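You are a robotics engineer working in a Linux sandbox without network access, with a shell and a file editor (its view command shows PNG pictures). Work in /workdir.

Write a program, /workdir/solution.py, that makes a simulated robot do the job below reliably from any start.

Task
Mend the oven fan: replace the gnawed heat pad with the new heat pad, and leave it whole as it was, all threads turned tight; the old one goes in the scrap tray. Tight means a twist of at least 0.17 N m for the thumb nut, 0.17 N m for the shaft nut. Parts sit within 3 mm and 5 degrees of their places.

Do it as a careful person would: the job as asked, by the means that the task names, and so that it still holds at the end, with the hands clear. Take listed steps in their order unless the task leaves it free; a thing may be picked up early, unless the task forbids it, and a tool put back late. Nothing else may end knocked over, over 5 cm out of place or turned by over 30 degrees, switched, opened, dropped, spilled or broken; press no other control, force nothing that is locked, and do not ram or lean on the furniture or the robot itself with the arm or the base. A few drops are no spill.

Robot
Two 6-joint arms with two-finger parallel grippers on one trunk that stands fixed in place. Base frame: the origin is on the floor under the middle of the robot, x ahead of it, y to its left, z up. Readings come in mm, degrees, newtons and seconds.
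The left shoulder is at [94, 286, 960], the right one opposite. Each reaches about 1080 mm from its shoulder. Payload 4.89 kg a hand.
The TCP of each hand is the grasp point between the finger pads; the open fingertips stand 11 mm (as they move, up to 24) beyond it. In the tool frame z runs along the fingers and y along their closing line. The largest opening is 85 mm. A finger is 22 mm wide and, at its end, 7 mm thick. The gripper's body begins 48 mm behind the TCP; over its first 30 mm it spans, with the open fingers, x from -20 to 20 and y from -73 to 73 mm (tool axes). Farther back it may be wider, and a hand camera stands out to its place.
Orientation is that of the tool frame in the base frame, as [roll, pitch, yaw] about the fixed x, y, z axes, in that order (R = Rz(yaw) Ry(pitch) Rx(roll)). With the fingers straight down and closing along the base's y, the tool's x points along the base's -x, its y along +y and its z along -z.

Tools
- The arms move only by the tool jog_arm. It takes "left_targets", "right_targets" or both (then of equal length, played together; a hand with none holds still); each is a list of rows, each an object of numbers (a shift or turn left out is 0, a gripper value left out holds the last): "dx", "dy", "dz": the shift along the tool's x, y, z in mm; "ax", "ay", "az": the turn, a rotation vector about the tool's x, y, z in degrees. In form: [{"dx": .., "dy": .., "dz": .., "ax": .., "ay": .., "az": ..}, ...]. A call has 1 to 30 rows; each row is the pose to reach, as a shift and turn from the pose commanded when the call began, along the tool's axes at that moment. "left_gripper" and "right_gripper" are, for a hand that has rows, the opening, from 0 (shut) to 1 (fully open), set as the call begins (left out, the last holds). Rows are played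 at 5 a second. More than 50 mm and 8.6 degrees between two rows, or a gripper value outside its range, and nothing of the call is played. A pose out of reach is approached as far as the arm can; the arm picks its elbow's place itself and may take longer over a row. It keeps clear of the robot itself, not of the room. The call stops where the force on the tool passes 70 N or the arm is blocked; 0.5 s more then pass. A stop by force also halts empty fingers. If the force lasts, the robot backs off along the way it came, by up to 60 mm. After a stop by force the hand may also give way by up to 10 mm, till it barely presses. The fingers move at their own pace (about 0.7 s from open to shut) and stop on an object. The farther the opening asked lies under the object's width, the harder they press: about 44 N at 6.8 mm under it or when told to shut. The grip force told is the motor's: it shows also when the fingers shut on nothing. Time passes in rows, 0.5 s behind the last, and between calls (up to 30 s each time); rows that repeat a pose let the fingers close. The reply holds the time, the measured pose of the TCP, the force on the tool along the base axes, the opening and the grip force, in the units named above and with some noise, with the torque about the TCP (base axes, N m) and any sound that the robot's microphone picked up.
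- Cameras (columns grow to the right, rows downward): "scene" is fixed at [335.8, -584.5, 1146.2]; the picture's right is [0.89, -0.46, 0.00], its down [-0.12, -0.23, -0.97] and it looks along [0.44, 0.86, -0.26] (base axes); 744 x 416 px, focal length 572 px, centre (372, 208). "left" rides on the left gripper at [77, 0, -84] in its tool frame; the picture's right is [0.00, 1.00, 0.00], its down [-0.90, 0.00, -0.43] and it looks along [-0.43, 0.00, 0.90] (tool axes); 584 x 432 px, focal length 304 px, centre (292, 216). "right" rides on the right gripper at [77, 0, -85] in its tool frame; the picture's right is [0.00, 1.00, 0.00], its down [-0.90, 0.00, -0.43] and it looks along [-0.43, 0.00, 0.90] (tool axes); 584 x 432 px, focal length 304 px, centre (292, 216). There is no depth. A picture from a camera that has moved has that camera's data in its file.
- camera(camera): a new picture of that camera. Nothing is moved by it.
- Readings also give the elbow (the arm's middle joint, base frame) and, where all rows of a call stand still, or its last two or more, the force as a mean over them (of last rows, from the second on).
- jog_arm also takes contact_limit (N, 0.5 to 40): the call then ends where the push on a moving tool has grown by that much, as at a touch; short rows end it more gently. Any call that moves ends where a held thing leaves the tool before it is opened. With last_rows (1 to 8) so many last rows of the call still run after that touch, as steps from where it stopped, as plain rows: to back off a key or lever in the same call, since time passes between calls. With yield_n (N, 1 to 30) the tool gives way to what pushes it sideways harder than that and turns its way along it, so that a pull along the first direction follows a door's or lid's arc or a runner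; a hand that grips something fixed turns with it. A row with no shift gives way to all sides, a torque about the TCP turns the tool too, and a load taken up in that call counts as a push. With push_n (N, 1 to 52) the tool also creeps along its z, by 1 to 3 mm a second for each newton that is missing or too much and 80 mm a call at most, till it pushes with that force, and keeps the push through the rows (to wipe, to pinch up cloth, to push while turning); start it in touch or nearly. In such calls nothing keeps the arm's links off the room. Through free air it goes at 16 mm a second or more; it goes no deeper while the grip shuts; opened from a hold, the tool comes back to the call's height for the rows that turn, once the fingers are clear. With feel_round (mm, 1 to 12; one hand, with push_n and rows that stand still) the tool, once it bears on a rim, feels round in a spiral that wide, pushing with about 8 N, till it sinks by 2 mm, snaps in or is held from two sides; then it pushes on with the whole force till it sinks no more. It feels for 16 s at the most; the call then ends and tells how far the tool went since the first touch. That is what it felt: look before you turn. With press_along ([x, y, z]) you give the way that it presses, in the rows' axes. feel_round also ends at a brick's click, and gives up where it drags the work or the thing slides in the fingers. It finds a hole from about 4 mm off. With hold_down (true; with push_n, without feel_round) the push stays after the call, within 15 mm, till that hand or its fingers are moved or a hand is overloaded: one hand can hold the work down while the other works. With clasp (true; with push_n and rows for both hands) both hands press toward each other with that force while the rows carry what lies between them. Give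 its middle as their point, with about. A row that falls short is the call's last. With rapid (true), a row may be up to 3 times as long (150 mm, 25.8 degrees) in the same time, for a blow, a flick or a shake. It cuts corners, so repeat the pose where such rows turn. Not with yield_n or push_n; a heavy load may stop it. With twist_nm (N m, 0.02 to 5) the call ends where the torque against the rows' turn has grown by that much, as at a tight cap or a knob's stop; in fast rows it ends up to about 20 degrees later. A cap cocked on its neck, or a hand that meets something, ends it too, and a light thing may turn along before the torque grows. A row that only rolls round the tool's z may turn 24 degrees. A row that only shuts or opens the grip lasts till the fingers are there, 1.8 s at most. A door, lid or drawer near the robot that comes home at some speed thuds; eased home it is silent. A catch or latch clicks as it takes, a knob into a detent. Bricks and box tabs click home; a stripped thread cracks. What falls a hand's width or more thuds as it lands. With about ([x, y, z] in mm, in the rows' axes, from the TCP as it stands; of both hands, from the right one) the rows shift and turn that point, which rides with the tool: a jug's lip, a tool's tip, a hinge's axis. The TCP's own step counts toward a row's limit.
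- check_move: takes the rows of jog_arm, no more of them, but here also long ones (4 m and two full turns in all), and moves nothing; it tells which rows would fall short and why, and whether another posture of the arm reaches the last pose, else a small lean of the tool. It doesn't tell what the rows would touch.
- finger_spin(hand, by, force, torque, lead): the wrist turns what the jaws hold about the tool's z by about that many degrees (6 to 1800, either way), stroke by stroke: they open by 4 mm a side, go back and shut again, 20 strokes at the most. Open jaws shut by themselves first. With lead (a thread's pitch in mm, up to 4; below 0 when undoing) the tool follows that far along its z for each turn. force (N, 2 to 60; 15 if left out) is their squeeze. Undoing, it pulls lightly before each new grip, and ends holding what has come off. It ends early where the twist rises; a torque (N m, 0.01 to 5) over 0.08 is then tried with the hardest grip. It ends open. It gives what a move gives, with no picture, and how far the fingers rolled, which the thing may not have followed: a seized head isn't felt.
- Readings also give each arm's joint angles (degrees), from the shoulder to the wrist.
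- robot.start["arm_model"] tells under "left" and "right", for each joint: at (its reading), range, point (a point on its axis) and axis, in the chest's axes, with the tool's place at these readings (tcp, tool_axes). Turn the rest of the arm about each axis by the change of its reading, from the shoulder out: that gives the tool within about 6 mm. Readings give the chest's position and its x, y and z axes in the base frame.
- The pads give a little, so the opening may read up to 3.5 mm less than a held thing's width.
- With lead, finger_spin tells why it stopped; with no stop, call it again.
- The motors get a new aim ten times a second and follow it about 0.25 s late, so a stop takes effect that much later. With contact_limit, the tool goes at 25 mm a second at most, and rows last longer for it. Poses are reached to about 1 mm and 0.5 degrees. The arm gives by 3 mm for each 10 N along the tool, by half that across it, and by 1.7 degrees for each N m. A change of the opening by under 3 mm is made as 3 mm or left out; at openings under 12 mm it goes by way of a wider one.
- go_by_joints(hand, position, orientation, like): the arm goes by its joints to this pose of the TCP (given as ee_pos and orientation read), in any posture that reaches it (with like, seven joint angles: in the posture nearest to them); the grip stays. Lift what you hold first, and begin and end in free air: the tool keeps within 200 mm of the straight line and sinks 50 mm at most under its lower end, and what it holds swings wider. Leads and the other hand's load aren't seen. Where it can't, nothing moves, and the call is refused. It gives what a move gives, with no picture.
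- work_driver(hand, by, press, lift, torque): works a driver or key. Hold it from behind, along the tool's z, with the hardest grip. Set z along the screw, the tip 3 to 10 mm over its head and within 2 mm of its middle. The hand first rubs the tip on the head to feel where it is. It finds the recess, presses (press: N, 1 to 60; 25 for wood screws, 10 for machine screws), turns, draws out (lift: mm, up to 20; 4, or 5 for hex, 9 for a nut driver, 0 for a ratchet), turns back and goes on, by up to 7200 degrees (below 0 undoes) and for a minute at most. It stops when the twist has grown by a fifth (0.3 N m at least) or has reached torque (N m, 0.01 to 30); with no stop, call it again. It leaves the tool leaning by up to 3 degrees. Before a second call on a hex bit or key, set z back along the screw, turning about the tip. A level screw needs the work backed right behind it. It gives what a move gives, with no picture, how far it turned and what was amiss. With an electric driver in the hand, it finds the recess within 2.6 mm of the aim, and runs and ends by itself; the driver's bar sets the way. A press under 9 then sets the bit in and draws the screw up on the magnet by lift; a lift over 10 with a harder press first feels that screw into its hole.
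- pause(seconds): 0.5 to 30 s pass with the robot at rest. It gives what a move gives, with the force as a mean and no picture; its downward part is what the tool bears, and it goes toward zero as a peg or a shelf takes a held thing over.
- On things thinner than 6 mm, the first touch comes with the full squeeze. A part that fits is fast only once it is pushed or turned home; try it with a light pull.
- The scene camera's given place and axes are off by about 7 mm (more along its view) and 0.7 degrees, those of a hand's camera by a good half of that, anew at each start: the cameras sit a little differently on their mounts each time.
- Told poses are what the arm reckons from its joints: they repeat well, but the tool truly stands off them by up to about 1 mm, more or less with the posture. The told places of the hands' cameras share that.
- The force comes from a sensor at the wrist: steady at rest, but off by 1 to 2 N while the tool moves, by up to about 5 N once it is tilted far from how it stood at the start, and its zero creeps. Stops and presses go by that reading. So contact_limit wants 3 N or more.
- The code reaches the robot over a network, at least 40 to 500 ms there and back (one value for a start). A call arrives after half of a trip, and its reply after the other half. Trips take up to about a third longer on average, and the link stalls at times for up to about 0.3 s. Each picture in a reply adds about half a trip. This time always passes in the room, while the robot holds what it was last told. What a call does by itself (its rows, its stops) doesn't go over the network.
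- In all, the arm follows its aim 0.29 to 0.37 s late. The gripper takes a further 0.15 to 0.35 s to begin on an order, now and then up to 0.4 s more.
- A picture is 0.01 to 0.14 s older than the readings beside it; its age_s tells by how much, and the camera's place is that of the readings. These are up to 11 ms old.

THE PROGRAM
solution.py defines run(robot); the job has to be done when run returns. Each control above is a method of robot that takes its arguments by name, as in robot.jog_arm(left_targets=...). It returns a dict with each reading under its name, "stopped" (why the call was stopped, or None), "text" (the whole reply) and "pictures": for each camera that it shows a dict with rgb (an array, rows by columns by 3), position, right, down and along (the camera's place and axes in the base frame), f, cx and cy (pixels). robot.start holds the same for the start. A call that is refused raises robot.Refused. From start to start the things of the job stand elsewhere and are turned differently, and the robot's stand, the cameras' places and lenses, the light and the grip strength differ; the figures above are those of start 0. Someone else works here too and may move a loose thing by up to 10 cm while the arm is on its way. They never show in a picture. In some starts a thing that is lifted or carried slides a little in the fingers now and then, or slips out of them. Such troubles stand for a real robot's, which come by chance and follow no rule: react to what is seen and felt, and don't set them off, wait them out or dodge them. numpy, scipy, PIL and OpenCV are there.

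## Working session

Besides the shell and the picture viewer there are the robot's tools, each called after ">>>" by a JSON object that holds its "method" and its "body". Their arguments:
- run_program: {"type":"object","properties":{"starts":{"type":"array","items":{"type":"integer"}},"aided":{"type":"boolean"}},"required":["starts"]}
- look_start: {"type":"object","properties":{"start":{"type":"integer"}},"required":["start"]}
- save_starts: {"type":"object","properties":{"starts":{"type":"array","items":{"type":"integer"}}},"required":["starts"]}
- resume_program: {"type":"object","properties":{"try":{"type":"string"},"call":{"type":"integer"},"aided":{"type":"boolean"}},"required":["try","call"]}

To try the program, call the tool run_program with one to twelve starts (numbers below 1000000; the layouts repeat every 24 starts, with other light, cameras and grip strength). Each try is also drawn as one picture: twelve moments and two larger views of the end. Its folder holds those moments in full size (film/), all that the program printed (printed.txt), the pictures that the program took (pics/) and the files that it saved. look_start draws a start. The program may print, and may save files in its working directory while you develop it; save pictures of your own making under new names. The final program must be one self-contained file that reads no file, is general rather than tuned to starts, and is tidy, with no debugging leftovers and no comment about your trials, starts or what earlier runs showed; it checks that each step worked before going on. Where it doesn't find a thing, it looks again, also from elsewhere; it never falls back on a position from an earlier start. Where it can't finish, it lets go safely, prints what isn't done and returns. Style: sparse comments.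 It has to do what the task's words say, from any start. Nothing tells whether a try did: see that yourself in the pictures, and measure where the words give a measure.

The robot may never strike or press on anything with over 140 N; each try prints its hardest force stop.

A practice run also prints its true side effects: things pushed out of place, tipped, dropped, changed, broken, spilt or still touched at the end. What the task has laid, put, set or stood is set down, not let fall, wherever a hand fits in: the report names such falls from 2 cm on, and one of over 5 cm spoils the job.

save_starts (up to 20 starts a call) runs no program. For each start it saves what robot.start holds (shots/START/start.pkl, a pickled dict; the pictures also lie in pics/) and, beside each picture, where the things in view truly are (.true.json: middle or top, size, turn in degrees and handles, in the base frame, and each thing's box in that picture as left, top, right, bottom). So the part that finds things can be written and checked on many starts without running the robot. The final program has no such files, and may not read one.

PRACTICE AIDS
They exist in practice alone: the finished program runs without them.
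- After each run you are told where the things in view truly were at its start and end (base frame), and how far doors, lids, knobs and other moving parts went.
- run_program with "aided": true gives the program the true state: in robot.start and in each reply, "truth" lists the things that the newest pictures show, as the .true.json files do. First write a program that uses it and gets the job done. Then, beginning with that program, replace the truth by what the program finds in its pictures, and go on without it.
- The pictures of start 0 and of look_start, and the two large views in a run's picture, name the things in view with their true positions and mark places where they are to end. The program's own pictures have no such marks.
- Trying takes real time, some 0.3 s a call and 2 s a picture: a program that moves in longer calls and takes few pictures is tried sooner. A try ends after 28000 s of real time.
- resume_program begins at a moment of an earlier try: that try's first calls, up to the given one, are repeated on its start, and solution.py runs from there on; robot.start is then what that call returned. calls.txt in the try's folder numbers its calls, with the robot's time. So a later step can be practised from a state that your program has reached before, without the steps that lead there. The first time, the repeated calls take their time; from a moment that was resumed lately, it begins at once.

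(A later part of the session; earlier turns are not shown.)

```bash
cd /workdir && ls && cat build.sh && wc -l src/*.py && cat r480010.py | head -60
```

```text
__pycache__
a.txt
b.txt
base.py
base9.txt
build.sh
cal0.py
col.py
dv.py
endpics.py
ev.py
exp1.py
exp2.py
final_v1.py
final_v2.py
imp38.npy
inl0.png
inl3.png
inl6.png
inl9.png
lg.sh
m.png
m2.png
m2.py
meas.py
mkresume.py
mkresume2.py
mont.py
new9.txt
nutpics.py
pics
pm.py
r480010.py
reg23.txt
reg23_old.txt
runs
sheet.py
sheet_left0.png
sheet_left1.png
sheet_right0.png
sheet_right1.png
sheet_scene0.png
sheet_scene1.png
shots
sm.py
solution.py
src
src_bak_ctx5
src_bak_ctx6
src_bak_ctx7
src_v1
start0
sub.py
t1.py
t10.py
t11.py
t12.py
t13.py
t14.py
t15.py
t16.py
t17.py
t18.py
t19.py
t2.py
t20.py
t21.py
t22.py
t23.py
t24.py
t25.py
t26.py
t27.py
t28.py
t29.py
t3.py
t30.py
t31.py
t32.py
t33.py
t4.py
t5.py
t6.py
t7.py
t8.py
t9.py
#!/bin/bash
cd /workdir; cat src/[a-e]_*.py > solution.py
if [ "$1" != final ]; then cat src/z_dev.py >> solution.py; fi
if [ "$1" == inject ]; then cat src/y_inject.py >> solution.py; fi
python -m py_compile solution.py && wc -l solution.py
  222 src/a_geometry.py
  202 src/b_parts.py
  319 src/c_vision.py
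  160 src/d_arm.py
  195 src/d_scene.py
  696 src/e_job.py
   25 src/x_drag.py
   23 src/x_flip.py
   21 src/x_torque.py
   28 src/y_inject.py
  101 src/z_dev.py
 1992 total

_STATE = {'fan': [[-0.0001471495415006907, -0.9999999891735061, 0.0, 869.049967478105], [0.9999999891735061, -0.0001471495415006907, 0.0, 296.2613751151773], [0.0, 0.0, 1.0, 740.8484432855653], [0.0, 0.0, 0.0, 1.0]], 'mount': [[0.999996513274105, -0.0022659803208666773, 0.0013560135755570871, -2.6216632823323938], [0.0022720800640387393, 0.9999872316163274, -0.004513785162722933, 3.8884520040029296], [-0.0013457681131041435, 0.004516850395803241, 0.9999888934236654, 14.81761293647088], [0.0, 0.0, 0.0, 1.0]], 'poses': [[[1.0, 0.0, 0.0, 824.049967478105], [0.0, 1.0, 0.0, 461.2613751151773], [0.0, 0.0, 1.0, 740.8484432855653], [0.0, 0.0, 0.0, 1.0]], [[-0.4999999999999998, 0.8660254037844388, 0.0, 749.049967478105], [-0.8660254037844388, -0.4999999999999998, -0.0, 385.2613751151773], [-0.0, 0.0, 1.0, 740.8484432855653], [0.0, 0.0, 0.0, 1.0]], [[-0.0001471495415006907, -0.9999999891735061, 0.0, 869.057619254263], [0.9999999891735061, -0.0001471495415006907, 0.0, 244.261375678155], [0.0, 0.0, 1.0, 826.8484432855653], [0.0, 0.0, 0.0, 1.0]], [[1.0, 0.0, 0.0, 896.049967478105], [0.0, 1.0, 0.0, 350.2613751151773], [0.0, 0.0, 1.0, 740.8484432855653], [0.0, 0.0, 0.0, 1.0]], [[-0.0001471495415006907, -0.9999999891735061, 0.0, 869.049967478105], [0.9999999891735061, -0.0001471495415006907, 0.0, 296.2613751151773], [0.0, 0.0, 1.0, 823.8484432855653], [0.0, 0.0, 0.0, 1.0]], [[0.882947592858927, -0.4694715627858908, 0.0, 814.049967478105], [0.4694715627858908, 0.882947592858927, 0.0, 84.26137511517732], [0.0, 0.0, 1.0, 744.8484432855653], [0.0, 0.0, 0.0, 1.0]], [[-0.0001471495415006907, -0.9999999891735061, 0.0, 869.049967478105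], [0.9999999891735061, -0.0001471495415006907, 0.0, 296.2613751151773], [0.0, 0.0, 1.0, 810.8484432855653], [0.0, 0.0, 0.0, 1.0]], [[0.882947592858927, -0.4694715627858908, 0.0, 815.049967478105], [0.4694715627858908, 0.882947592858927, 0.0, 83.26137511517732], [0.0, 0.0, 1.0, 740.8484432855653], [0.0, 0.0, 0.0, 1.0]]], 'fitted': [False, False, True, False, True, False, True, False], 'blades': -89.94265386040635, 'maps': ['eJztm7uy3EQQhmdZlzdcEjIKZcS8gVxF5Hdw4DcAIsJRZEIegcQvAVVwdBJCqCKiiMYQw1kuZe/BOhpWl7lop7vVXcVi7Oo/ml31furuufRIKxmjUqlUKpVKpVKpVCqVSqVSqVQqlUqlUqlUKpVKpVKpVCqVSqVSqVQqlUqlUqkWsj7Tb++3D9/7oTXbnzDzvS91/NZ2jxF7wHxUy8cP6i6LPwrxjQyP2WPmvRCPZAczR8JF8d7J8HD2cTxsj5t7IR5MJ4GH0kPgQXvC3B9keCg9lDkw2kg8kB4SX9qTeGD0vEp8OVdIPNBXlHmZerMjzEtrEt8C5rj38CxHzeFFB/UeWaOsJNSI74ufNbD9HNmWR5+S0797niSsmkz45oGpF+ZYdZiwx/OoUboJrm5Y9AnvzLKPcbqJ3ZK5D4zfBb6Nfq04M1mNZ8/cJ8z3sRuT+24FP50+uk/EOkGnZsXFu9SMuSLw8/E42FoevmJ6Px/fcb2fTr/hej93pWXi75qF82v4w5nza3izdH4N71IcHHyg1Rz8LvUkC29jT+6Y+GZusgamTZPO8vChGbNJTPITMx7dsfDpaMXCu6w9iYnfCvGVDB/c4eK3HHw2pysGPvNmw8E3BZ5akK3LPsz4BrEd8Hm/72X4jRAv9H7LwOeZqxn47OCOg8/csQx8BgurVEvhs+zM5lR9yBaFOO5JfHJ/w8In93n4SNvy8HFa1Cx8PLzj4aP7locPuD0T76ZmXGFX8OF4xcTPY5mzs5gSMrVrLv6Y/ZSDd2M7mFP1waaJFIuzW8OPQNbGZcKP7lds/Gix5eNH92s+vjfM0j8zF1cE6/jBJO2j1r0fTLwA3zF3dQF/yLZpDPxpdNUSvE9dReGjUZddXXHwh5RLojYno1+8CJ+Jhc90YXwjwxPV7X+Gr4NNbzj4bHjthHj7WuPrS+Jd6jYOvs9GRSvDE9Ut4F96/6sX4ONpePg/vbeXxfsL4n9n4ucQ+4qHD+X+2vsrAf6Y44n6MHf/YXFvzK3iF1rHL/XG428b1q4u4vM2A/9H1ubgH8vw90X4fnGqdbzLT0XUZhBP1Ob/FO9qEb4zMny7E+GP08/Z+EaGP0wrIhtvpPhPZd7v7UVyf9eO7ZbZtWM5PrX38QON919kbaL0B/ytM6zSn+O9AO+v056Eg+/e4mxcgs3d7aOHHHwd8H89sgL87d3XtQjvM+H4kJHb/uZGgv/ym+cS/Gkb9X00J0p/wF/l3rccvJfhX8rwnZXhRd4vxMAvdAF8tkPm4PMNOAffsv7LSd43yZyozRHfZXni4N1WhO8vjbcyPJCcBxTei/CZON7nujAer24gnqhurxHeIvjzpxrCf6blaSb8RoZv9yB+j+Abs7zUC/UBSNKA707rwTNf2lcIvjV2iZ8WnQ0wggJ+caE6u185DH/a4bR5htrxGII/mmoA5g5Nx0r8OFWb8Q+avJc7DG+Hg9vR3zqzH6uzbWD8szG+xSAaHNkBJT0xy+wDJT1bxxbZHxwHRgI87if3N8BIQB//ceYe0FX44z/D6CvN4Wk1ul9BSxXm/XDbQIIfNtetAO8/g3Zf4ZZFeZoeXHqqyRx8ZAvoqgnbLUdxEIC345kN2Akovjl7GgnH14EDuO+Q5PTRr4Wg/cho1Rqw01rE++X/RFFQ0arj96zkpD/1gBkAuGMjpowWSOY2fg1EC2Sn9sWzUZT783pv4L4t3a8jpSqsX5TuJ++BZH5euj/g3dgqh86xLtwfMj53YZnMpnTfRnzZV125qJH4tlySbUxZie/N3gH4LsW9lDM1jgeGgjHn7mQPjpX4g9mcZ2cFfw/Hl8n58dz3qf8bNDmF9j4O1xJ/nskZb/4l/AsY7+IvV/nZM4ElHpiG6VuojDYQ3qP4sv4kPFRQYHwTf3mmFsRPJ604waYVE1hzgCXNxq/rwhzp2qmvgFwWsWbPwvIG2j4GBSxRpblJp+XEmh4UBvCA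eXYbtUhOi+EnkL9ZmgOxmuxG5Pa4HuuMd1k7CL48tCk7Z9kHzeMzIkVuoFgDsiuHGXz5NlOze0VBDYEHBN9/wx/vvzCeSg4g+B7Q64IXvpyA3OZ4VXhq3EMSvrkhfd8KjhbHg/OKeK1FmBwwWgLvZHgwWgIPRovjweQTeHCiEHjIHeqNpQawJ8yh5FNvLDmZ91DyKTwULYGXvm+FXnjyo6Xw6FU5IvyeAqy2tKfMsW0UJuG7btL3DIHkk3gnwwPJJ83L5NP4MvmkufQ1RvjyAVeRfHLkAMm3pH0RLY0vk0/ji+Sv4ItoSfxVES2Cf2Jv+u6T6ydvn9uDffVBaz7+8H4R6aD6pu6+Gy6m67+fP33nq5/7w0c3hc8qlerN1T8Ywqgq', 'eJzt20+SsjAQBXAoFy49gkfxaORoOUqOwNKFJd8nfwPpbl5XOaVY762YsudnEgIJjlNVDMMwDMMwDMMwDMMwDMMwDMMwDMMwDMMwDMMwDMMwDMMwDMMwDMOs0nRZ0m75pStzr5qHVi+U9wk4P7zFkXmtXit/Onll9LVypbsqr0wLtbyLPl6u18s7Jy8Op8FLw2PwYr1R3rU+Xhoeq1yYbSYvDI/Jl7PN5IXmH4gXzpVVXg59dTbKy+rNDXmdsqsWL1/lKi/fdFReuUepvFyu8kGu9+naqbVXq7jtg7Y6DPy9RvWBD2dQH/i2uoJ6zz83p0A5TTOfqhrUq/H1VfON8p4P1ar5aYe/V6tTbLXmMr593vy4w7fVakogfHXD+TQdYHz/+gkfnDi3a+/M9lXDvLrBfHgd1DA/3BhPMD8cXVF+4GqUfzj5uDQM4cdr9IzyYdMcYRXJ+enlZqrf4cfDGuRTtWm+zc+du2J8nI4biJ8vixPGh21zbH65nTYQPx+fIH7Rrgi/TJQa4tOW11eHF7/cYiY+mHz08curGL+86uRPTv7m48/OwWl8Yz/dk6Nevjq1Y/nOWjs39grx80w7YfzcuRvEFzeRvZ3C1PwG4x/ZMcK32THAT82/gvx4mdYoP3rTWFrrQ7c0f1490w4/vn+D8kPzzzD/yH4V4dvlVxG+nww1zvcVV5x/zeUTzvdig/Ov5kNLf1bi4e/ZWAL8as9uLD+zGbI9OMA/sl0dwrfZJhPgu3h28V32QIPwz4uPz4LwWb6MDz7eWN1+hU9nF/9cZtqX8dHHG6vbr/BZED4LeYPf+7hom0T+q/kA7eryndx82RrLT0420w+f5vv+OfhUkf8b3ljdRD6Qz/m+BOfXjycAv7qsAD75+K5a33/2+PxxY+ePG2NzbvNx3Oe76OMf2eMGxF+cfOfiWx/fOfmHk8+C8FmM5UfkE/k1n09MhM8es7+Afzr57PHBWH5EXl/dvpXPg/B5js0HH7/zt/LP8NIgieX6INnfcDk07/12UTo0H3y8MOHeyTu/vCTMBJMvx9LkhbH8JB99vHCqTL4sf+t3Asl/jo8+XthYk/8N/stuaeSNeBfD0re3UWXzj8RHH+/cBAqXoa/xNh98fDmUJu/8er/0OYrFC+Xv+w64/Kyt8+ITkM7LT/46L5brvNRXg5cf33Q+fIJXy73/lCMPjlouf7x3FF6eaDqfvoqX573Oy1NB56OPl3ur8+KHOsY9R+QbX2/fd0sTe2vwYm913ntDFi8Ug5eaY/1LUfDx0uBbfPLx0uBbvNRbg/f+v5U0+BYv9NbipZlv8cLgm3ws663yv94hBx/v3AR6P6rzfo5ZDv5bd8jeDXg5+GZ5OfjmzBEGvzHri97+JB8a5Ybs/f7mLd3GP6Xe+3d7/heCUc8wzI/lH8472ig=']}
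import base64, zlib
_steps0 = Job.steps
def _steps(self):
    sc = self.scene
    sc.fan, sc.blades = np.array(_STATE['fan']), _STATE['blades']
    self.arm = self.arms[int(sc.fan[1, 3] < 0)]; self.arm.mount = np.array(_STATE['mount'])
    for p, q, f in zip(sc.parts, _STATE['poses'], _STATE['fitted']): p.pose, p.fitted = (None if q is None else np.array(q)), f
    sc.bare, sc.top = [np.unpackbits(np.frombuffer(zlib.decompress(base64.b64decode(m)), np.uint8)).reshape(sc.bare.shape) > 0 for m in _STATE['maps']]
    part = sc.parts[3]; part.fitted = False
    def again():
        self.look(); self.search(part)
    return [('again', again)] + _steps0(self)[11:12]
Job.steps = _steps
```

```bash
cd /workdir && cat src/e_job.py
```

```text
# The job

TIGHT, TIGHT_ENOUGH = 0.28, 0.22
APPROACH = 75       # the last stretch toward a part, which is gone by feel


class Job:
    def __init__(self, robot):
        self.arms = [Arm(robot, 'left'), Arm(robot, 'right')]
        self.scene = Scene()
        self.held = None        # the part in the hand,
        self.grasp = None       # and how it is held

    # Moving about

    def near_fan(self, ahead, aside, height, swing=0.0, lean=0.0):
        """A tool pose, given along and across the arm's bearing to the fan."""
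        facing = frame(*self.scene.fan[:3, 3], self.arm.bearing(self.scene.fan))
        return self.arm.within_reach(facing @ pointing_down(ahead, aside, height, swing, lean))

    def clear_height(self, tool, width):
        """The height from which on the hand at this place is clear of everything."""
        balls, bench = self.arm.balls(tool, width), self.scene.bench
        if self.held:
            balls = np.vstack([balls, dots(apply(self.load_at(tool), self.held.shape.samples[::3, :3]))])
        for height in bench + np.arange(230, 49, -10):
            lifted = balls + (0, 0, height - tool[2, 3], 0)
            if self.scene.gap(lifted) < 11 or underside(lifted) < bench + 25:
                break
        return height + 10

    def wall_gap(self, tool):
        """How far the forearm is from where a wall may stand: outside the box round the bench and the robot."""
        free = np.vstack([self.scene.outline] + [arm.base[:2] for arm in self.arms])
        offsets = (free - self.arm.wrist(tool)[0][:2]) @ self.scene.fan[:2, :2]
        return 20 + min(*offsets.max(0), *-offsets.min(0))

    def off_wall(self, tool, gap, most):
        """The pose moved toward the fan till the forearm keeps that gap."""
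        inward = (self.scene.fan - tool)[:3, 3] * (1, 1, 0)
        for by in range(0, most + 1, 5):
            moved = self.arm.slid(tool, inward * by / max(norm(inward), most))
            if self.wall_gap(moved) >= gap:
                break
        return moved

    def cleared(self, tool):
        """The pose moved, if need be, to where the hand and the forearm are clear."""
        tool = self.off_wall(tool, 80, 120)
        return self.arm.within_reach(raised(tool, max(0, self.clear_height(tool, FULL_OPENING) - tool[2, 3])))

    def route(self, goal, width):
        """Poses up, across and down to the goal. A load is turned at the end that is away from the fan."""
        arm = self.arm
        stops = [arm.aim, goal]
        if self.held and abs(arm.swing(goal) - arm.swing(arm.aim)) > 30:
            near, far = sorted(stops, key=lambda pose: apart(pose, self.scene.fan))
            stops.insert(1, arm.within_reach(arm.slid(near, (far - near)[:3, 3])))
        corners, gap = [arm.aim], min(65, self.wall_gap(arm.aim), self.wall_gap(goal)) - 1
        for start, end in zip(stops, stops[1:]):
            straight = [start] + arm.path(start, end, 10)
            poses = [self.off_wall(pose, gap, 250) for pose in straight]
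            heights = np.array([max(self.clear_height(pose, width), pose[2, 3]) for pose in poses])
            tops, bends = ridge(heights), ridge(np.array(list(map(apart, straight, poses))))
            corners += [arm.within_reach(raised(poses[i], np.interp(i, tops, heights[tops]) - poses[i][2, 3]))
                        for i in sorted({*tops, *bends})]
        if self.held:
            corners.insert(1, corners[1])
        return [pose for start, end in zip(corners, corners[1:] + [goal])
                for pose in arm.path(start, end, self.pace(start, end))]

    def pace(self, start, end):
        """The length of a row. A nut nears the fan slowly: dropped at speed, it would fly in under the bracket."""
        if not self.held:
            return 40
        nearing = apart(end, self.scene.fan) < min(100, apart(start, self.scene.fan) - 5)
        return 13 if nearing and self.held.is_nut else 28

    def travel(self, goal, width=None):
        arm = self.arm
        route = [arm.aim] + self.route(goal, max(arm.width, width or 0))
        arrived = arm.follow(route[1:], width)
        self.check_grip()
        if not arrived:
            reason, reached = arm.stopped, np.argmin([norm(step_between(arm.tool, pose)) for pose in route])
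            arm.follow(route[:reached + 1][::-1][:6])
            raise Blocked(f'the arm was stopped on its way ({reason})')

    def clearance(self, tool, grasp, but=None):
        """The room round the hand at this pose and on its way there. No finger may reach over the tray's wall."""
        scene = self.scene
        shut, wide = (self.arm.balls(tool, width) for width in (grasp.width, grasp.opening))
        swept = np.vstack([wide - np.r_[by * tool[:3, 2], 0] for by in (0, 20, 45, APPROACH)])
        gap = min(scene.gap(swept, but), scene.gaps(shut, but).min() + 3)
        if not scene.is_in_tray(tool[:3, 3]):
            gap = min(gap, TRAY.distance(apply(inverse(scene.tray.pose), wide[:, :3])).min())
        return gap

    def strain(self, tool, grasp, but=None):
        """How ill the hand fits in at this pose."""
        arm, scene = self.arm, self.scene
        swing = arm.swing(tool)
        if abs(swing) > MAX_SWING or arm.stretch(tool) > MAX_STRETCH:
            return np.inf
        gap = self.clearance(tool, grasp, but)
        if but and gap < 2 and scene.gaps(arm.balls(backed(tool, APPROACH), grasp.opening)).min() < 2:
            return np.inf
        sunk = scene.bench + 1.2 - min(underside(arm.balls(tool, width)) for width in (grasp.width, grasp.opening))
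        walled = np.interp(self.wall_gap(tool), (45, 70, 150), (100, 20, 0))
        folded = -tool[:3, 2] @ arm.wrist(tool)[1] - 0.65
        turn = abs(swing - arm.swing(arm.aim)) if self.held else 0
        return (8 * max(0, sunk) + np.interp(gap, (-40, -4, 1, 6, 25), (154, 60, 21, 5, 0))
                + walled + 250 * max(0, folded) + abs(swing) / 60 + turn / 40)

    # Seeing

    def look(self):
        view = self.arm.look()
        if self.held:
            view.cover(self.held.shape, self.load_at(view.tool))
        self.scene.chart(view)
        return view

    def look_from(self, tools):
        views = []
        for tool in tools:
            with suppress(Blocked):
                self.travel(tool, None if self.held else FULL_OPENING)
            views.append(self.look())
        return views

    def ring(self, centre, height, swings):
        """Views of a place from several sides."""
        facing = frame(*centre[:2, 3], self.scene.bench, self.arm.bearing(centre))
        return self.look_from(self.cleared(facing @ frame(yaw=swing) @ pointing_down(-60, 0, height))
                              for swing in swings)

    def search(self, part):
        """Look for the part where it was last, then round the fan, and make sure of it from close by."""
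        scene = self.scene
        places = [self.near_fan(ahead, aside, 0) for ahead, aside in ((0, 0), (-50, -190), (-50, 190), (-50, -330))]
        for place in places if part.pose is None else [part.pose] + places:
            if on_plan(scene.inland, place[None, :3, 3]) > 0:
                views = self.ring(place, 230, (-120, 0, 120))
                scene.recheck(views, part)
                if scene.identify(views, part, place):
                    views = self.ring(part.pose, max(130, part.pose[2, 3] - scene.bench + 100), (135, 45, -45, -135))
                    if scene.identify(views, part, part.pose):
                        return
        raise Unfinished(f'the {part.name} is not to be seen')

    def find_fan(self):
        for lean, yaw, rise in ((22, 0, 0), (22, 30, 0), (22, -30, 0), (8, 0, 40), (32, 15, 40), (32, -15, 40)):
            for arm in self.arms:
                arm.move(pointing_down(*raised(arm.home, rise)[:3, 3], yaw, lean), FULL_OPENING, 40)
                rotor, support = spot_rotor(arm.look())
                if support > 0.6 and self.confirm_fan(rotor):
                    return
        raise Unfinished('the fan is not to be seen')

    def confirm_fan(self, rotor):
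        scene = self.scene
        self.arm, idle = sorted(self.arms, key=lambda arm: arm.stretch(pointing_down(*rotor[:3, 3])))
        idle.move(pointing_down(450, idle.side * 340, 1180), step=40)
        scene.fan = raised(rotor, -scene.impeller.level)
        self.arm.move(self.near_fan(-100, 0, 270, 0, 10), FULL_OPENING, 40)
        view = self.arm.look()
        rotor, support = spot_rotor(view)
        if support > 0.55:
            scene.fan = raised(rotor, -scene.impeller.level)
            self.calibrate([view], rotor)
        return support > 0.55

    def calibrate(self, views, rotor):
        """Find the fan's place and the camera's true mount together, from views all round the impeller."""
        arm, scene = self.arm, self.scene
        for place in ((-30, 0, 200, 0, 25), (-50, 30, 205, -60), (-20, 0, 210, -115), (-30, 0, 200, -70, 20),
                      (-5, 0, 200, 0), (-30, 0, 200, 70, 20), (-20, 0, 210, 115), (-110, 0, 280, 60)):
            if not arm.move(self.near_fan(*place), step=40):
                raise Unfinished(f'the arm was stopped over the fan ({arm.stopped})')
            views.append(arm.look())
        for reach in (14, 3):
            rotor, support, arm.mount = fit(views, ROTOR, rotor, LEVEL, reach, calibrate=True)
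        if support < 0.5:
            raise Unfinished('the fan could not be measured')
        for view in views:
            view.cover(ROTOR, rotor)
        clamp = raised(rotor, scene.plate.level - scene.impeller.level)
        clamp = fit(views, CLAMP, best_turn(views, CLAMP, clamp, 180), (0, 0, 0, 0, 0, 10))[0]
        fan = raised(clamp, -scene.plate.level)
        scene.set_fan(min(fan, fan @ frame(yaw=180), key=lambda pose: pose[0, 1]), rotor)
        for view in views:
            view.set_mount(arm.mount)
            scene.chart(view, under_things=True)

    def measure_studs(self):
        """With the impeller off, the line of the thumb nuts and the side of the coil show."""
        scene = self.scene
        views = self.look_from(self.near_fan(0, 0, 185, swing) for swing in (-80, 0, 80))
        clamp, support, _ = fit(views, CLAMP, scene.seat(scene.plate), FLAT)
        if support < 0.4 or apart(clamp, scene.fan) > 4:
            raise Unfinished('the thumb nuts could not be measured')

        def bench_at_coil(fan):
            points = apply(fan, 0.8 * COIL.rim + COIL.middle + (0, 9, 0))[None]
            return sum(read(view.coloured('bench'), view.project(points)).sum() for view in views)

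        fan = frame(*(scene.fan + clamp)[:2, 3] / 2, scene.bench, yaw_of(clamp))
        scene.set_fan(min(fan, fan @ frame(yaw=180), key=bench_at_coil), scene.seat(scene.impeller))

    def seat_error(self, part):
        """How far off its seat the part is seen to be, as (aside, up, turned)."""
        views, seat = [self.look()], self.scene.seat(part)
        if part.is_nut:
            start = best_of(views, part.shape, [raised(seat, by) for by in range(-2, 15)])
            pose, support, _ = fit(views, part.shape, start, (0, 0.5, 5, 0, 0, 0), 3)
        else:
            pose, support, _ = fit(views, part.shape, seat, (5, 5, 5, 5, 5, 5))
        if support < 0.35 or colour_share(views, part, pose) < 0.5:
            return np.inf, np.inf, np.inf
        error = step_between(seat, pose)
        return norm(error[:2]), abs(error[2]), norm(error[3:])

    def is_seated(self, part):
        """Judged from where the hand is and, in case of doubt, from all round."""
        limits, seat = (2.8, 2.4, 3.5), self.scene.seat(part)
        if np.less(self.seat_error(part), limits).all():
            return True
        self.search(part)
        turn = 0 if part.is_nut else np.hypot(tilt_of(part.pose), wrap(yaw_of(part.pose) - yaw_of(seat), 180))
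        return np.less((apart(part.pose, seat), abs(part.pose - seat)[2, 3], turn), limits).all()

    # Holding

    def load_at(self, tool):
        return tool @ inverse(self.grasp.tool)

    def tool_for(self, pose, headroom=30):
        return self.arm.within_reach(pose @ self.grasp.tool, headroom, inverse(self.grasp.tool)[2, 3])

    def strain_at(self, pose):
        tool = self.tool_for(pose)
        return self.strain(tool, self.grasp) + 2 * tilt_of(self.load_at(tool))

    def holds_squarely(self):
        return lean_of(self.grasp.tool) < (12 if self.held.is_nut else 18)

    def take(self, part, pose, width):
        self.held, self.grasp = part, Grasp(inverse(pose) @ self.arm.tool, width, width + (8 if part.is_nut else 14))
        part.pose, part.fitted = None, False

    def release(self):
        part, self.held = self.held, None
        pose = self.load_at(self.arm.tool)
        part.pose = frame(*pose[:3, 3], yaw_of(pose))
        self.arm.grip(self.grasp.opening)

    def check_grip(self):
        part = self.held
        if part and (self.arm.width < self.grasp.width - 6 or 'left the tool' in self.arm.stopped):
            self.release()
            raise Slipped(f'the {part.name} slipped out of the fingers')

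    def check_hold(self):
        """See whether the part has slid in the fingers, and where it is now."""
        self.check_grip()
        view, shape = self.arm.look(), self.held.shape
        believed = self.load_at(view.tool)
        if self.held.is_nut:
            slid, slack, least = [raised(believed, -z) for z in range(-4, 11)], (0, 0, 3, 0, 0, 0), 3.5
        else:
            pivot = view.tool @ frame(z=fingertip(view.width) - 8)
            slid = [pivot @ frame(x, 0, z, pitch=pitch) @ inverse(pivot) @ believed
                    for x, z, pitch in product((0, -3, 3, -6, 6), (0, -3, 3, 6), range(-24, 25, 4))]
            slack, least = (8, 8, 8, 8, 8, 8), 1.5
        fits = [fit([view], shape, start, slack, 4)[:2] for start in (believed, best_of([view], shape, slid, 2.5))]
        pose, support = max(fits, key=lambda result: result[1])
        points = shape.edges(apply(inverse(pose), view.camera[:3, 3]))[0]
        moved = norm(view.project(apply(pose, points)) - view.project(apply(believed, points)), axis=1).mean()
        if support > 0.3 and moved > least:
            self.grasp.tool = inverse(pose) @ view.tool
        return moved > least

    # Picking up

    def choose_grasp(self, part, bound_for, failed):
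        arm = self.arm

        def reaching(grasp):
            """The tool's pose, leaned as far as is needed here and where the part is bound for."""
            tool, about = grasp.tool, fingertip(grasp.width) - 6
            if bound_for is not None and lean_of(tool) < 20:
                tool = inverse(bound_for) @ arm.within_reach(bound_for @ tool, 30, about)
            return arm.within_reach(part.pose @ tool, 20, about)

        def trouble(grasp):
            if bound_for is not None and lean_of(grasp.tool) < 20:
                if abs(arm.swing(bound_for @ grasp.tool)) > MAX_SWING - 10:
                    return np.inf
< truncated lines 303-370 >
...(way), shut, part) / 8

        if tool is not None:
            tried.append(tool)
            way = max(at_height(circle(36), 0), key=room)
            self.travel(arm.within_reach(backed(tool, APPROACH)), 0)
            if arm.feel_to(raised(tool, -3), 4, 20, -tool[:3, 2]) < 20:
                end = raised(dragged(way), arm.aim[2, 3] - tool[2, 3])
                arm.move(end, step=3, push_n=7, press_along=arm.downward)
            arm.back_off(max(20, APPROACH + (arm.aim - tool)[:3, 3] @ tool[:3, 2]))
            self.search(part)
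        return tool is not None

    def pick(self, part, bound_for):
        arm, failed, pressed = self.arm, [], []
        for _ in range(16):
            pose, grasp = part.pose, self.choose_grasp(part, bound_for, failed)
            flat = part.is_nut or part.is_slab and abs(pose[2, 2]) > 0.8
            slides = flat and part.shape.lowest(pose) < self.scene.bench + 20
            cramped = part.is_slab and self.clearance(pose @ grasp.tool, grasp, part) < 0
            grab = self.grab if grasp.lined_up is None else self.pry_up
            try:
                if slides and len(failed) + 4 * cramped > len(pressed) + 1 and self.drag_clear(part, pressed):
                    continue
                if self.approach(part, grasp) and grab(part, grasp):
                    return
            except Blocked:
                failed.append(pose @ grasp.tool)
                continue
            arm.grip(grasp.opening)
            arm.back_off(max(0, APPROACH + (arm.aim - pose @ grasp.tool)[:3, 3] @ arm.aim[:3, 2]))
            if not self.scene.locate(self.look(), part) or abs(step_between(pose, part.pose)).max() < 3:
                failed.append(pose @ grasp.tool)
                self.search(part)
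        raise Unfinished(f'the {part.name} could not be picked up')

    def fetch(self, part, bound_for=None):
        if part.is_nut and self.scene.is_on_pin(part) and tilt_of(part.pose) < 15:
            self.unscrew(part)
        else:
            self.pick(part, bound_for)

    # Setting down

    def choose_spot(self, part, failed):
        """A bare place for the held part, near its seat and away from the bench's edges, the more so if it rolls."""
        arm, scene, grasp = self.arm, self.scene, self.grasp
        stood = attitude(part.shape, grasp.tool, grasp.width)
        stood = np.eye(4) if stood is None else stood
        room = depth_in(tidied(scene.bare, 5, 3) & ~scene.taken(8))
        grid = np.mgrid[-390:391:15, -390:391:15].reshape(2, -1).T
        places = at_height(grid + scene.seat(part)[:2, 3], scene.bench)
        brink = np.maximum(0, 120 - on_plan(scene.inland, places))
        costs = norm(grid, axis=1) + 5 * np.maximum(0, 120 - scene.leeway(places)) + brink
        if not part.is_slab:
            costs += 2 * brink + np.maximum(0, grid @ scene.front[:2])
        options = []
        for yaw in yaw_of(self.load_at(arm.tool)) + np.arange(0, 360, 30):
            spare = np.min([on_plan(room, places + frame(yaw=yaw)[:3, 0] * x) - radius for x, radius in part.room], 0)
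            total = costs / 12 + np.maximum(0, 15 - spare) / 3 + 2 * np.maximum(0, -spare)
            options += [(total[i], (places[i], yaw)) for i in np.flatnonzero(spare > -10)]

        def trouble(spot):
            tool = frame(*spot[0], spot[1]) @ stood @ grasp.tool
            if arm.stretch(raised(tool, 70)) > MAX_STRETCH:
                return np.inf
            return self.strain(tool, grasp) + 60 * likeness(tool, failed)

        spot = cheapest(options, trouble, 160)
        if spot is None:
            raise Unfinished(f'there is no room to put the {part.name} down')
        return frame(*spot[0], spot[1]) @ stood

    def set_down(self, pose):
        """Returns whether the held part came to rest at the pose's height; if so it is let go and looked at."""
        arm, part = self.arm, self.held
        self.travel(self.tool_for(raised(pose, 38), 0))
        self.check_hold()
        tool = self.tool_for(pose)
        tool = raised(tool, part.shape.lowest(pose) - part.shape.lowest(self.load_at(tool)))
        arm.move(raised(tool, 22), step=15)
        short = arm.feel_to(raised(tool, -6), 4, 14) - 6
        self.check_grip()
        if short > 7:
            arm.rise(30)
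            return False
        self.release()
        part.pose[2, 3] = pose[2, 3]
        arm.back_off(60)
        if tilt_of(pose) > 8 or not self.scene.locate(self.look(), part):
            self.search(part)
        return True

    def park(self, part):
        failed = []
        for _ in range(5):
            spot = self.choose_spot(part, failed)
            with suppress(Blocked):
                if self.set_down(spot):
                    return
                self.ring(self.arm.tool, 230, (-60, 60))
            failed.append(spot @ self.grasp.tool)
        raise Unfinished(f'the {part.name} could not be put down')

    def lay_in_tray(self, part):
        """Returns whether the held part was set down in the tray."""
        scene, tray = self.scene, self.scene.tray

        def trouble(place):
            return self.strain_at(tray.pose @ place)

        places = [(np.hypot(x, y) / 10, frame(x, y, 4, yaw)) for x, y, yaw in product((0, -8, 8), (0, -8, 8), (0, 180))]
        place = cheapest(places, trouble, np.inf)
        if place is None:
            return False
        # From right above, the part would hide the tray.
        beside = min((tray.pose @ place @ frame(0, y, 100) for y in (-90, 90)), key=partial(apart, self.arm.aim))
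        self.travel(self.cleared(beside @ self.grasp.tool))
        if not scene.locate(self.look(), tray):
            return False
        place = cheapest(places, trouble, np.inf)
        return place is not None and self.set_down(tray.pose @ place)

    def slip_over(self, part):
        """Lower the held part over its pins and let it go there. Returns whether it went down."""
        arm = self.arm
        rest = raised(self.scene.seat(part), THREAD * part.is_nut)
        turns = range(0, 360, 15) if part.is_nut else (0, 180) if part is self.scene.new_pad else (0,)
        rest = cheapest([(0, rest @ frame(yaw=yaw)) for yaw in turns],
                        lambda pose: self.strain_at(raised(pose, 10)), np.inf)
        if rest is None:
            return False
        lift = self.scene.bench + part.guide + 11 - rest[2, 3]
        for attempt in range(3):
            self.travel(raised(self.tool_for(rest, lift), lift))
            if self.check_hold():
                arm.move(raised(self.tool_for(rest, lift), lift))
            tool = self.tool_for(rest, lift)
            short = arm.feel_to(raised(tool, -4), 5, 18 if part.is_nut else 12) - 4
            self.check_grip()
            if short > 3 and (part.is_nut or attempt):
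                arm.jog([np.zeros(6)] * 2, push_n=8, feel_round=4 + attempt, press_along=arm.downward)
                self.check_grip()
            if arm.tool[2, 3] < tool[2, 3] + 3:
                self.release()
                return True
            arm.rise(tool[2, 3] + lift - arm.tool[2, 3], 8)
        return False

    # Threads

    def stroke_ends(self, nut):
        """The swings between which a nut is turned; at both, open fingers clear the plate's flanges."""
        swings = np.arange(-164, 165, 2)
        if nut.offset:
            across = self.arm.bearing(self.scene.seat(nut)) + swings - yaw_of(self.scene.fan)
            swings = swings[abs(wrap(across, 180)) > 50]
        return [swings[abs(swings - end).argmin()] for end in (-150, 150)]

    def turning_pose(self, nut, rise, swing):
        """A hand that has to lean holds the nut higher, to clear the plate and the shaft."""
        seat = frame(*nut.felt) @ self.scene.seat(nut)
        tool = pointing_down(*seat[:3, 3], self.arm.bearing(seat) + swing)
        tool = self.arm.within_reach(raised(tool, nut.grip + fingertip(nut.width)), 20, fingertip(nut.width) - 6)
        return raised(tool, max(rise, 0.45 * lean_of(tool)) + lean_of(tool) / 4)

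    def grip_nut(self, nut):
        self.arm.grip(nut.width - 12)
        if abs(self.arm.width - nut.width) > 4:
            self.arm.grip(nut.width + 15)
            raise Slipped(f'the {nut.name} is not between the fingers')

    def loosen_grip(self, nut):
        self.arm.grip(nut.width + 8)

    def turn_nut(self, nut, *stroke, **options):
        """One stroke. The pin pulls the hand toward its true place, which is noted."""
        self.arm.roll(*stroke, **options)
        nut.felt = np.clip(nut.felt + 0.6 * (self.arm.tool - self.arm.aim)[:2, 3], -3, 3)

    def lifts_freely(self):
        arm, start, low = self.arm, self.arm.aim, self.arm.tool[2, 3]
        arm.follow([raised(start, 3)] * 3)
        if arm.tool[2, 3] > low + 0.7 and arm.rise(6, 2, contact_limit=10):
            return True
        arm.move(start)
        return False

    def unscrew(self, nut):
        arm, (start, end) = self.arm, self.stroke_ends(nut)
        advance, rise = PITCH * (end - start) / 360, np.clip((nut.pose - self.scene.seat(nut))[2, 3], 0, THREAD)
        tool = self.turning_pose(nut, rise, start)
        self.travel(backed(tool, 26), nut.width + 10)
        if arm.feel_to(tool, 5, 8, -tool[:3, 2]) > 2.5:
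            raise Unfinished(f'the fingers do not get round the {nut.name}')
        for _ in range(round(2 * THREAD / advance)):
            self.grip_nut(nut)
            self.turn_nut(nut, end - start, min(advance, THREAD - rise))
            rise = min(rise + advance, THREAD)
            if rise > THREAD - 1.5 and self.lifts_freely():
                pose = frame(*backed(arm.tool, -nut.grip - fingertip(nut.width))[:3, 3], yaw_of(arm.tool))
                self.take(nut, fit([arm.look()], nut.shape, pose, (0.05, 0.5, 5, 0, 0, 0))[0], nut.width)
                return
            self.loosen_grip(nut)
            arm.hop_to(self.turning_pose(nut, rise, start))
        raise Unfinished(f'the {nut.name} does not come off')

    def tighten(self, nut):
        """Turn on in small steps till the nut is tight. Returns the twist that was reached."""
        arm, idle = self.arm, self.arm.moment
        self.grip_nut(nut)
        total = most = 0.0
        while total < 130 and most < TIGHT:
            angle = np.clip((TIGHT - arm.moment + idle) / 0.03, 3, 8)
            arm.jog([(0, 0, 0, 0, 0, angle)] * 3)
            total, most = total + angle, max(most, arm.moment - idle)
        self.loosen_grip(nut)
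        return most

    def screw_down(self, nut):
        """Turn the nut, which lies on its thread, till it is tight."""
        arm, (end, start) = self.arm, self.stroke_ends(nut)
        advance, rise, resisted, nut.felt = PITCH * (start - end) / 360, THREAD, False, (0, 0)
        arm.move(self.turning_pose(nut, rise, arm.swing(arm.aim)), step=5)
        for _ in range(round(4 * THREAD / advance)):
            arm.hop_to(self.turning_pose(nut, rise, start))
            if not resisted:
                self.grip_nut(nut)
                arm.jog([(0, 0, 1, 0, 0, 0)])
                self.turn_nut(nut, end - start, -min(advance, rise), 23 if rise > 1.5 else 11, twist_nm=0.1)
                resisted, rise = arm.stopped, max(rise - advance, 0)
                self.loosen_grip(nut)
            elif (reached := self.tighten(nut)) >= TIGHT_ENOUGH:
                print(f'The {nut.name} is tight at {reached:.2f} N m.')
                return
            else:
                resisted = False
        raise Unfinished(f'the {nut.name} does not get tight')

    # Steps

    def survey(self):
        self.find_fan()
        views = self.look_from(self.near_fan(*place) for place in ((-110, 140, 260), (-110, 0, 260), (-130, -180, 260)))
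        for part in (self.scene.tray, self.scene.new_pad):
            if not self.scene.identify(views, part, self.scene.fan):
                self.search(part)
        self.scene.chart(views[-1], under_things=True)

    def remove(self, part):
        if not self.scene.stands_on_bench(part):
            self.fetch(part)
            self.park(part)
        return self.scene.stands_on_bench(part)

    def scrap(self, part):
        scene = self.scene
        self.fetch(part)
        if not (self.holds_squarely() and self.lay_in_tray(part)):
            self.park(part)
        if not scene.locate(self.look(), scene.tray):
            self.search(scene.tray)
        return tilt_of(part.pose) < 5 and scene.is_in_tray(apply(part.pose, part.shape.corners))

    def refit(self, part):
        seat = self.scene.seat(part)
        self.fetch(part, None if part is self.scene.new_pad else seat)
        if not (self.holds_squarely() and self.slip_over(part)):
            return False
        if part.is_nut:
            self.screw_down(part)
        self.arm.back_off(35 if part.is_nut else 45, 15)
        if self.is_seated(part):
            part.pose, part.fitted = seat, True
        return part.fitted

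    def persist(self, step, part):
        """Try a step till it has worked. In between, the part is put down or looked for."""
        for _ in range(10):
            try:
                with suppress(Blocked):
                    if step(part):
                        return
                if self.held:
                    self.park(part)
            except Slipped as reason:
                print(f'Trying again: {reason}.')
                self.search(part)
        raise Unfinished(f'all tries with the {part.name} failed')

    def steps(self):
        scene = self.scene
        stack = [scene.plate, *scene.thumb_nuts, scene.impeller, scene.shaft_nut]
        steps = [('find the fan, the new pad and the tray', self.survey)]
        for part in stack[::-1]:
            steps.append((f'take off the {part.name}', partial(self.persist, self.remove, part)))
            if part is scene.impeller:
                steps.append(('measure the studs', self.measure_studs))
        steps.append(('put the gnawed pad in the tray', partial(self.persist, self.scrap, scene.old_pad)))
        for part in [scene.new_pad] + stack:
            steps.append((f'fit the {part.name}', partial(self.persist, self.refit, part)))
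        return steps

    def withdraw(self):
        if self.held:
            self.park(self.held)
        if self.scene.inland is not None:
            self.arm.grip(self.arm.width + 8)
            self.arm.back_off(40)
            self.travel(self.near_fan(-200, 0, 280), FULL_OPENING)


def run(robot):
    job = Job(robot)
    steps = job.steps()
    try:
        while steps:
            steps[0][1]()
            steps.pop(0)
    except (Unfinished, Slipped, robot.Refused) as reason:
        print(f'Stopped: {reason}. Not done: {"; ".join(name for name, _ in steps)}.')
    try:
        job.withdraw()
    except (Unfinished, Slipped, robot.Refused) as reason:
        print(f'The hand could not be cleared: {reason}.')
    if not steps:
        print('The heat pad is replaced and the fan is whole again.')
```

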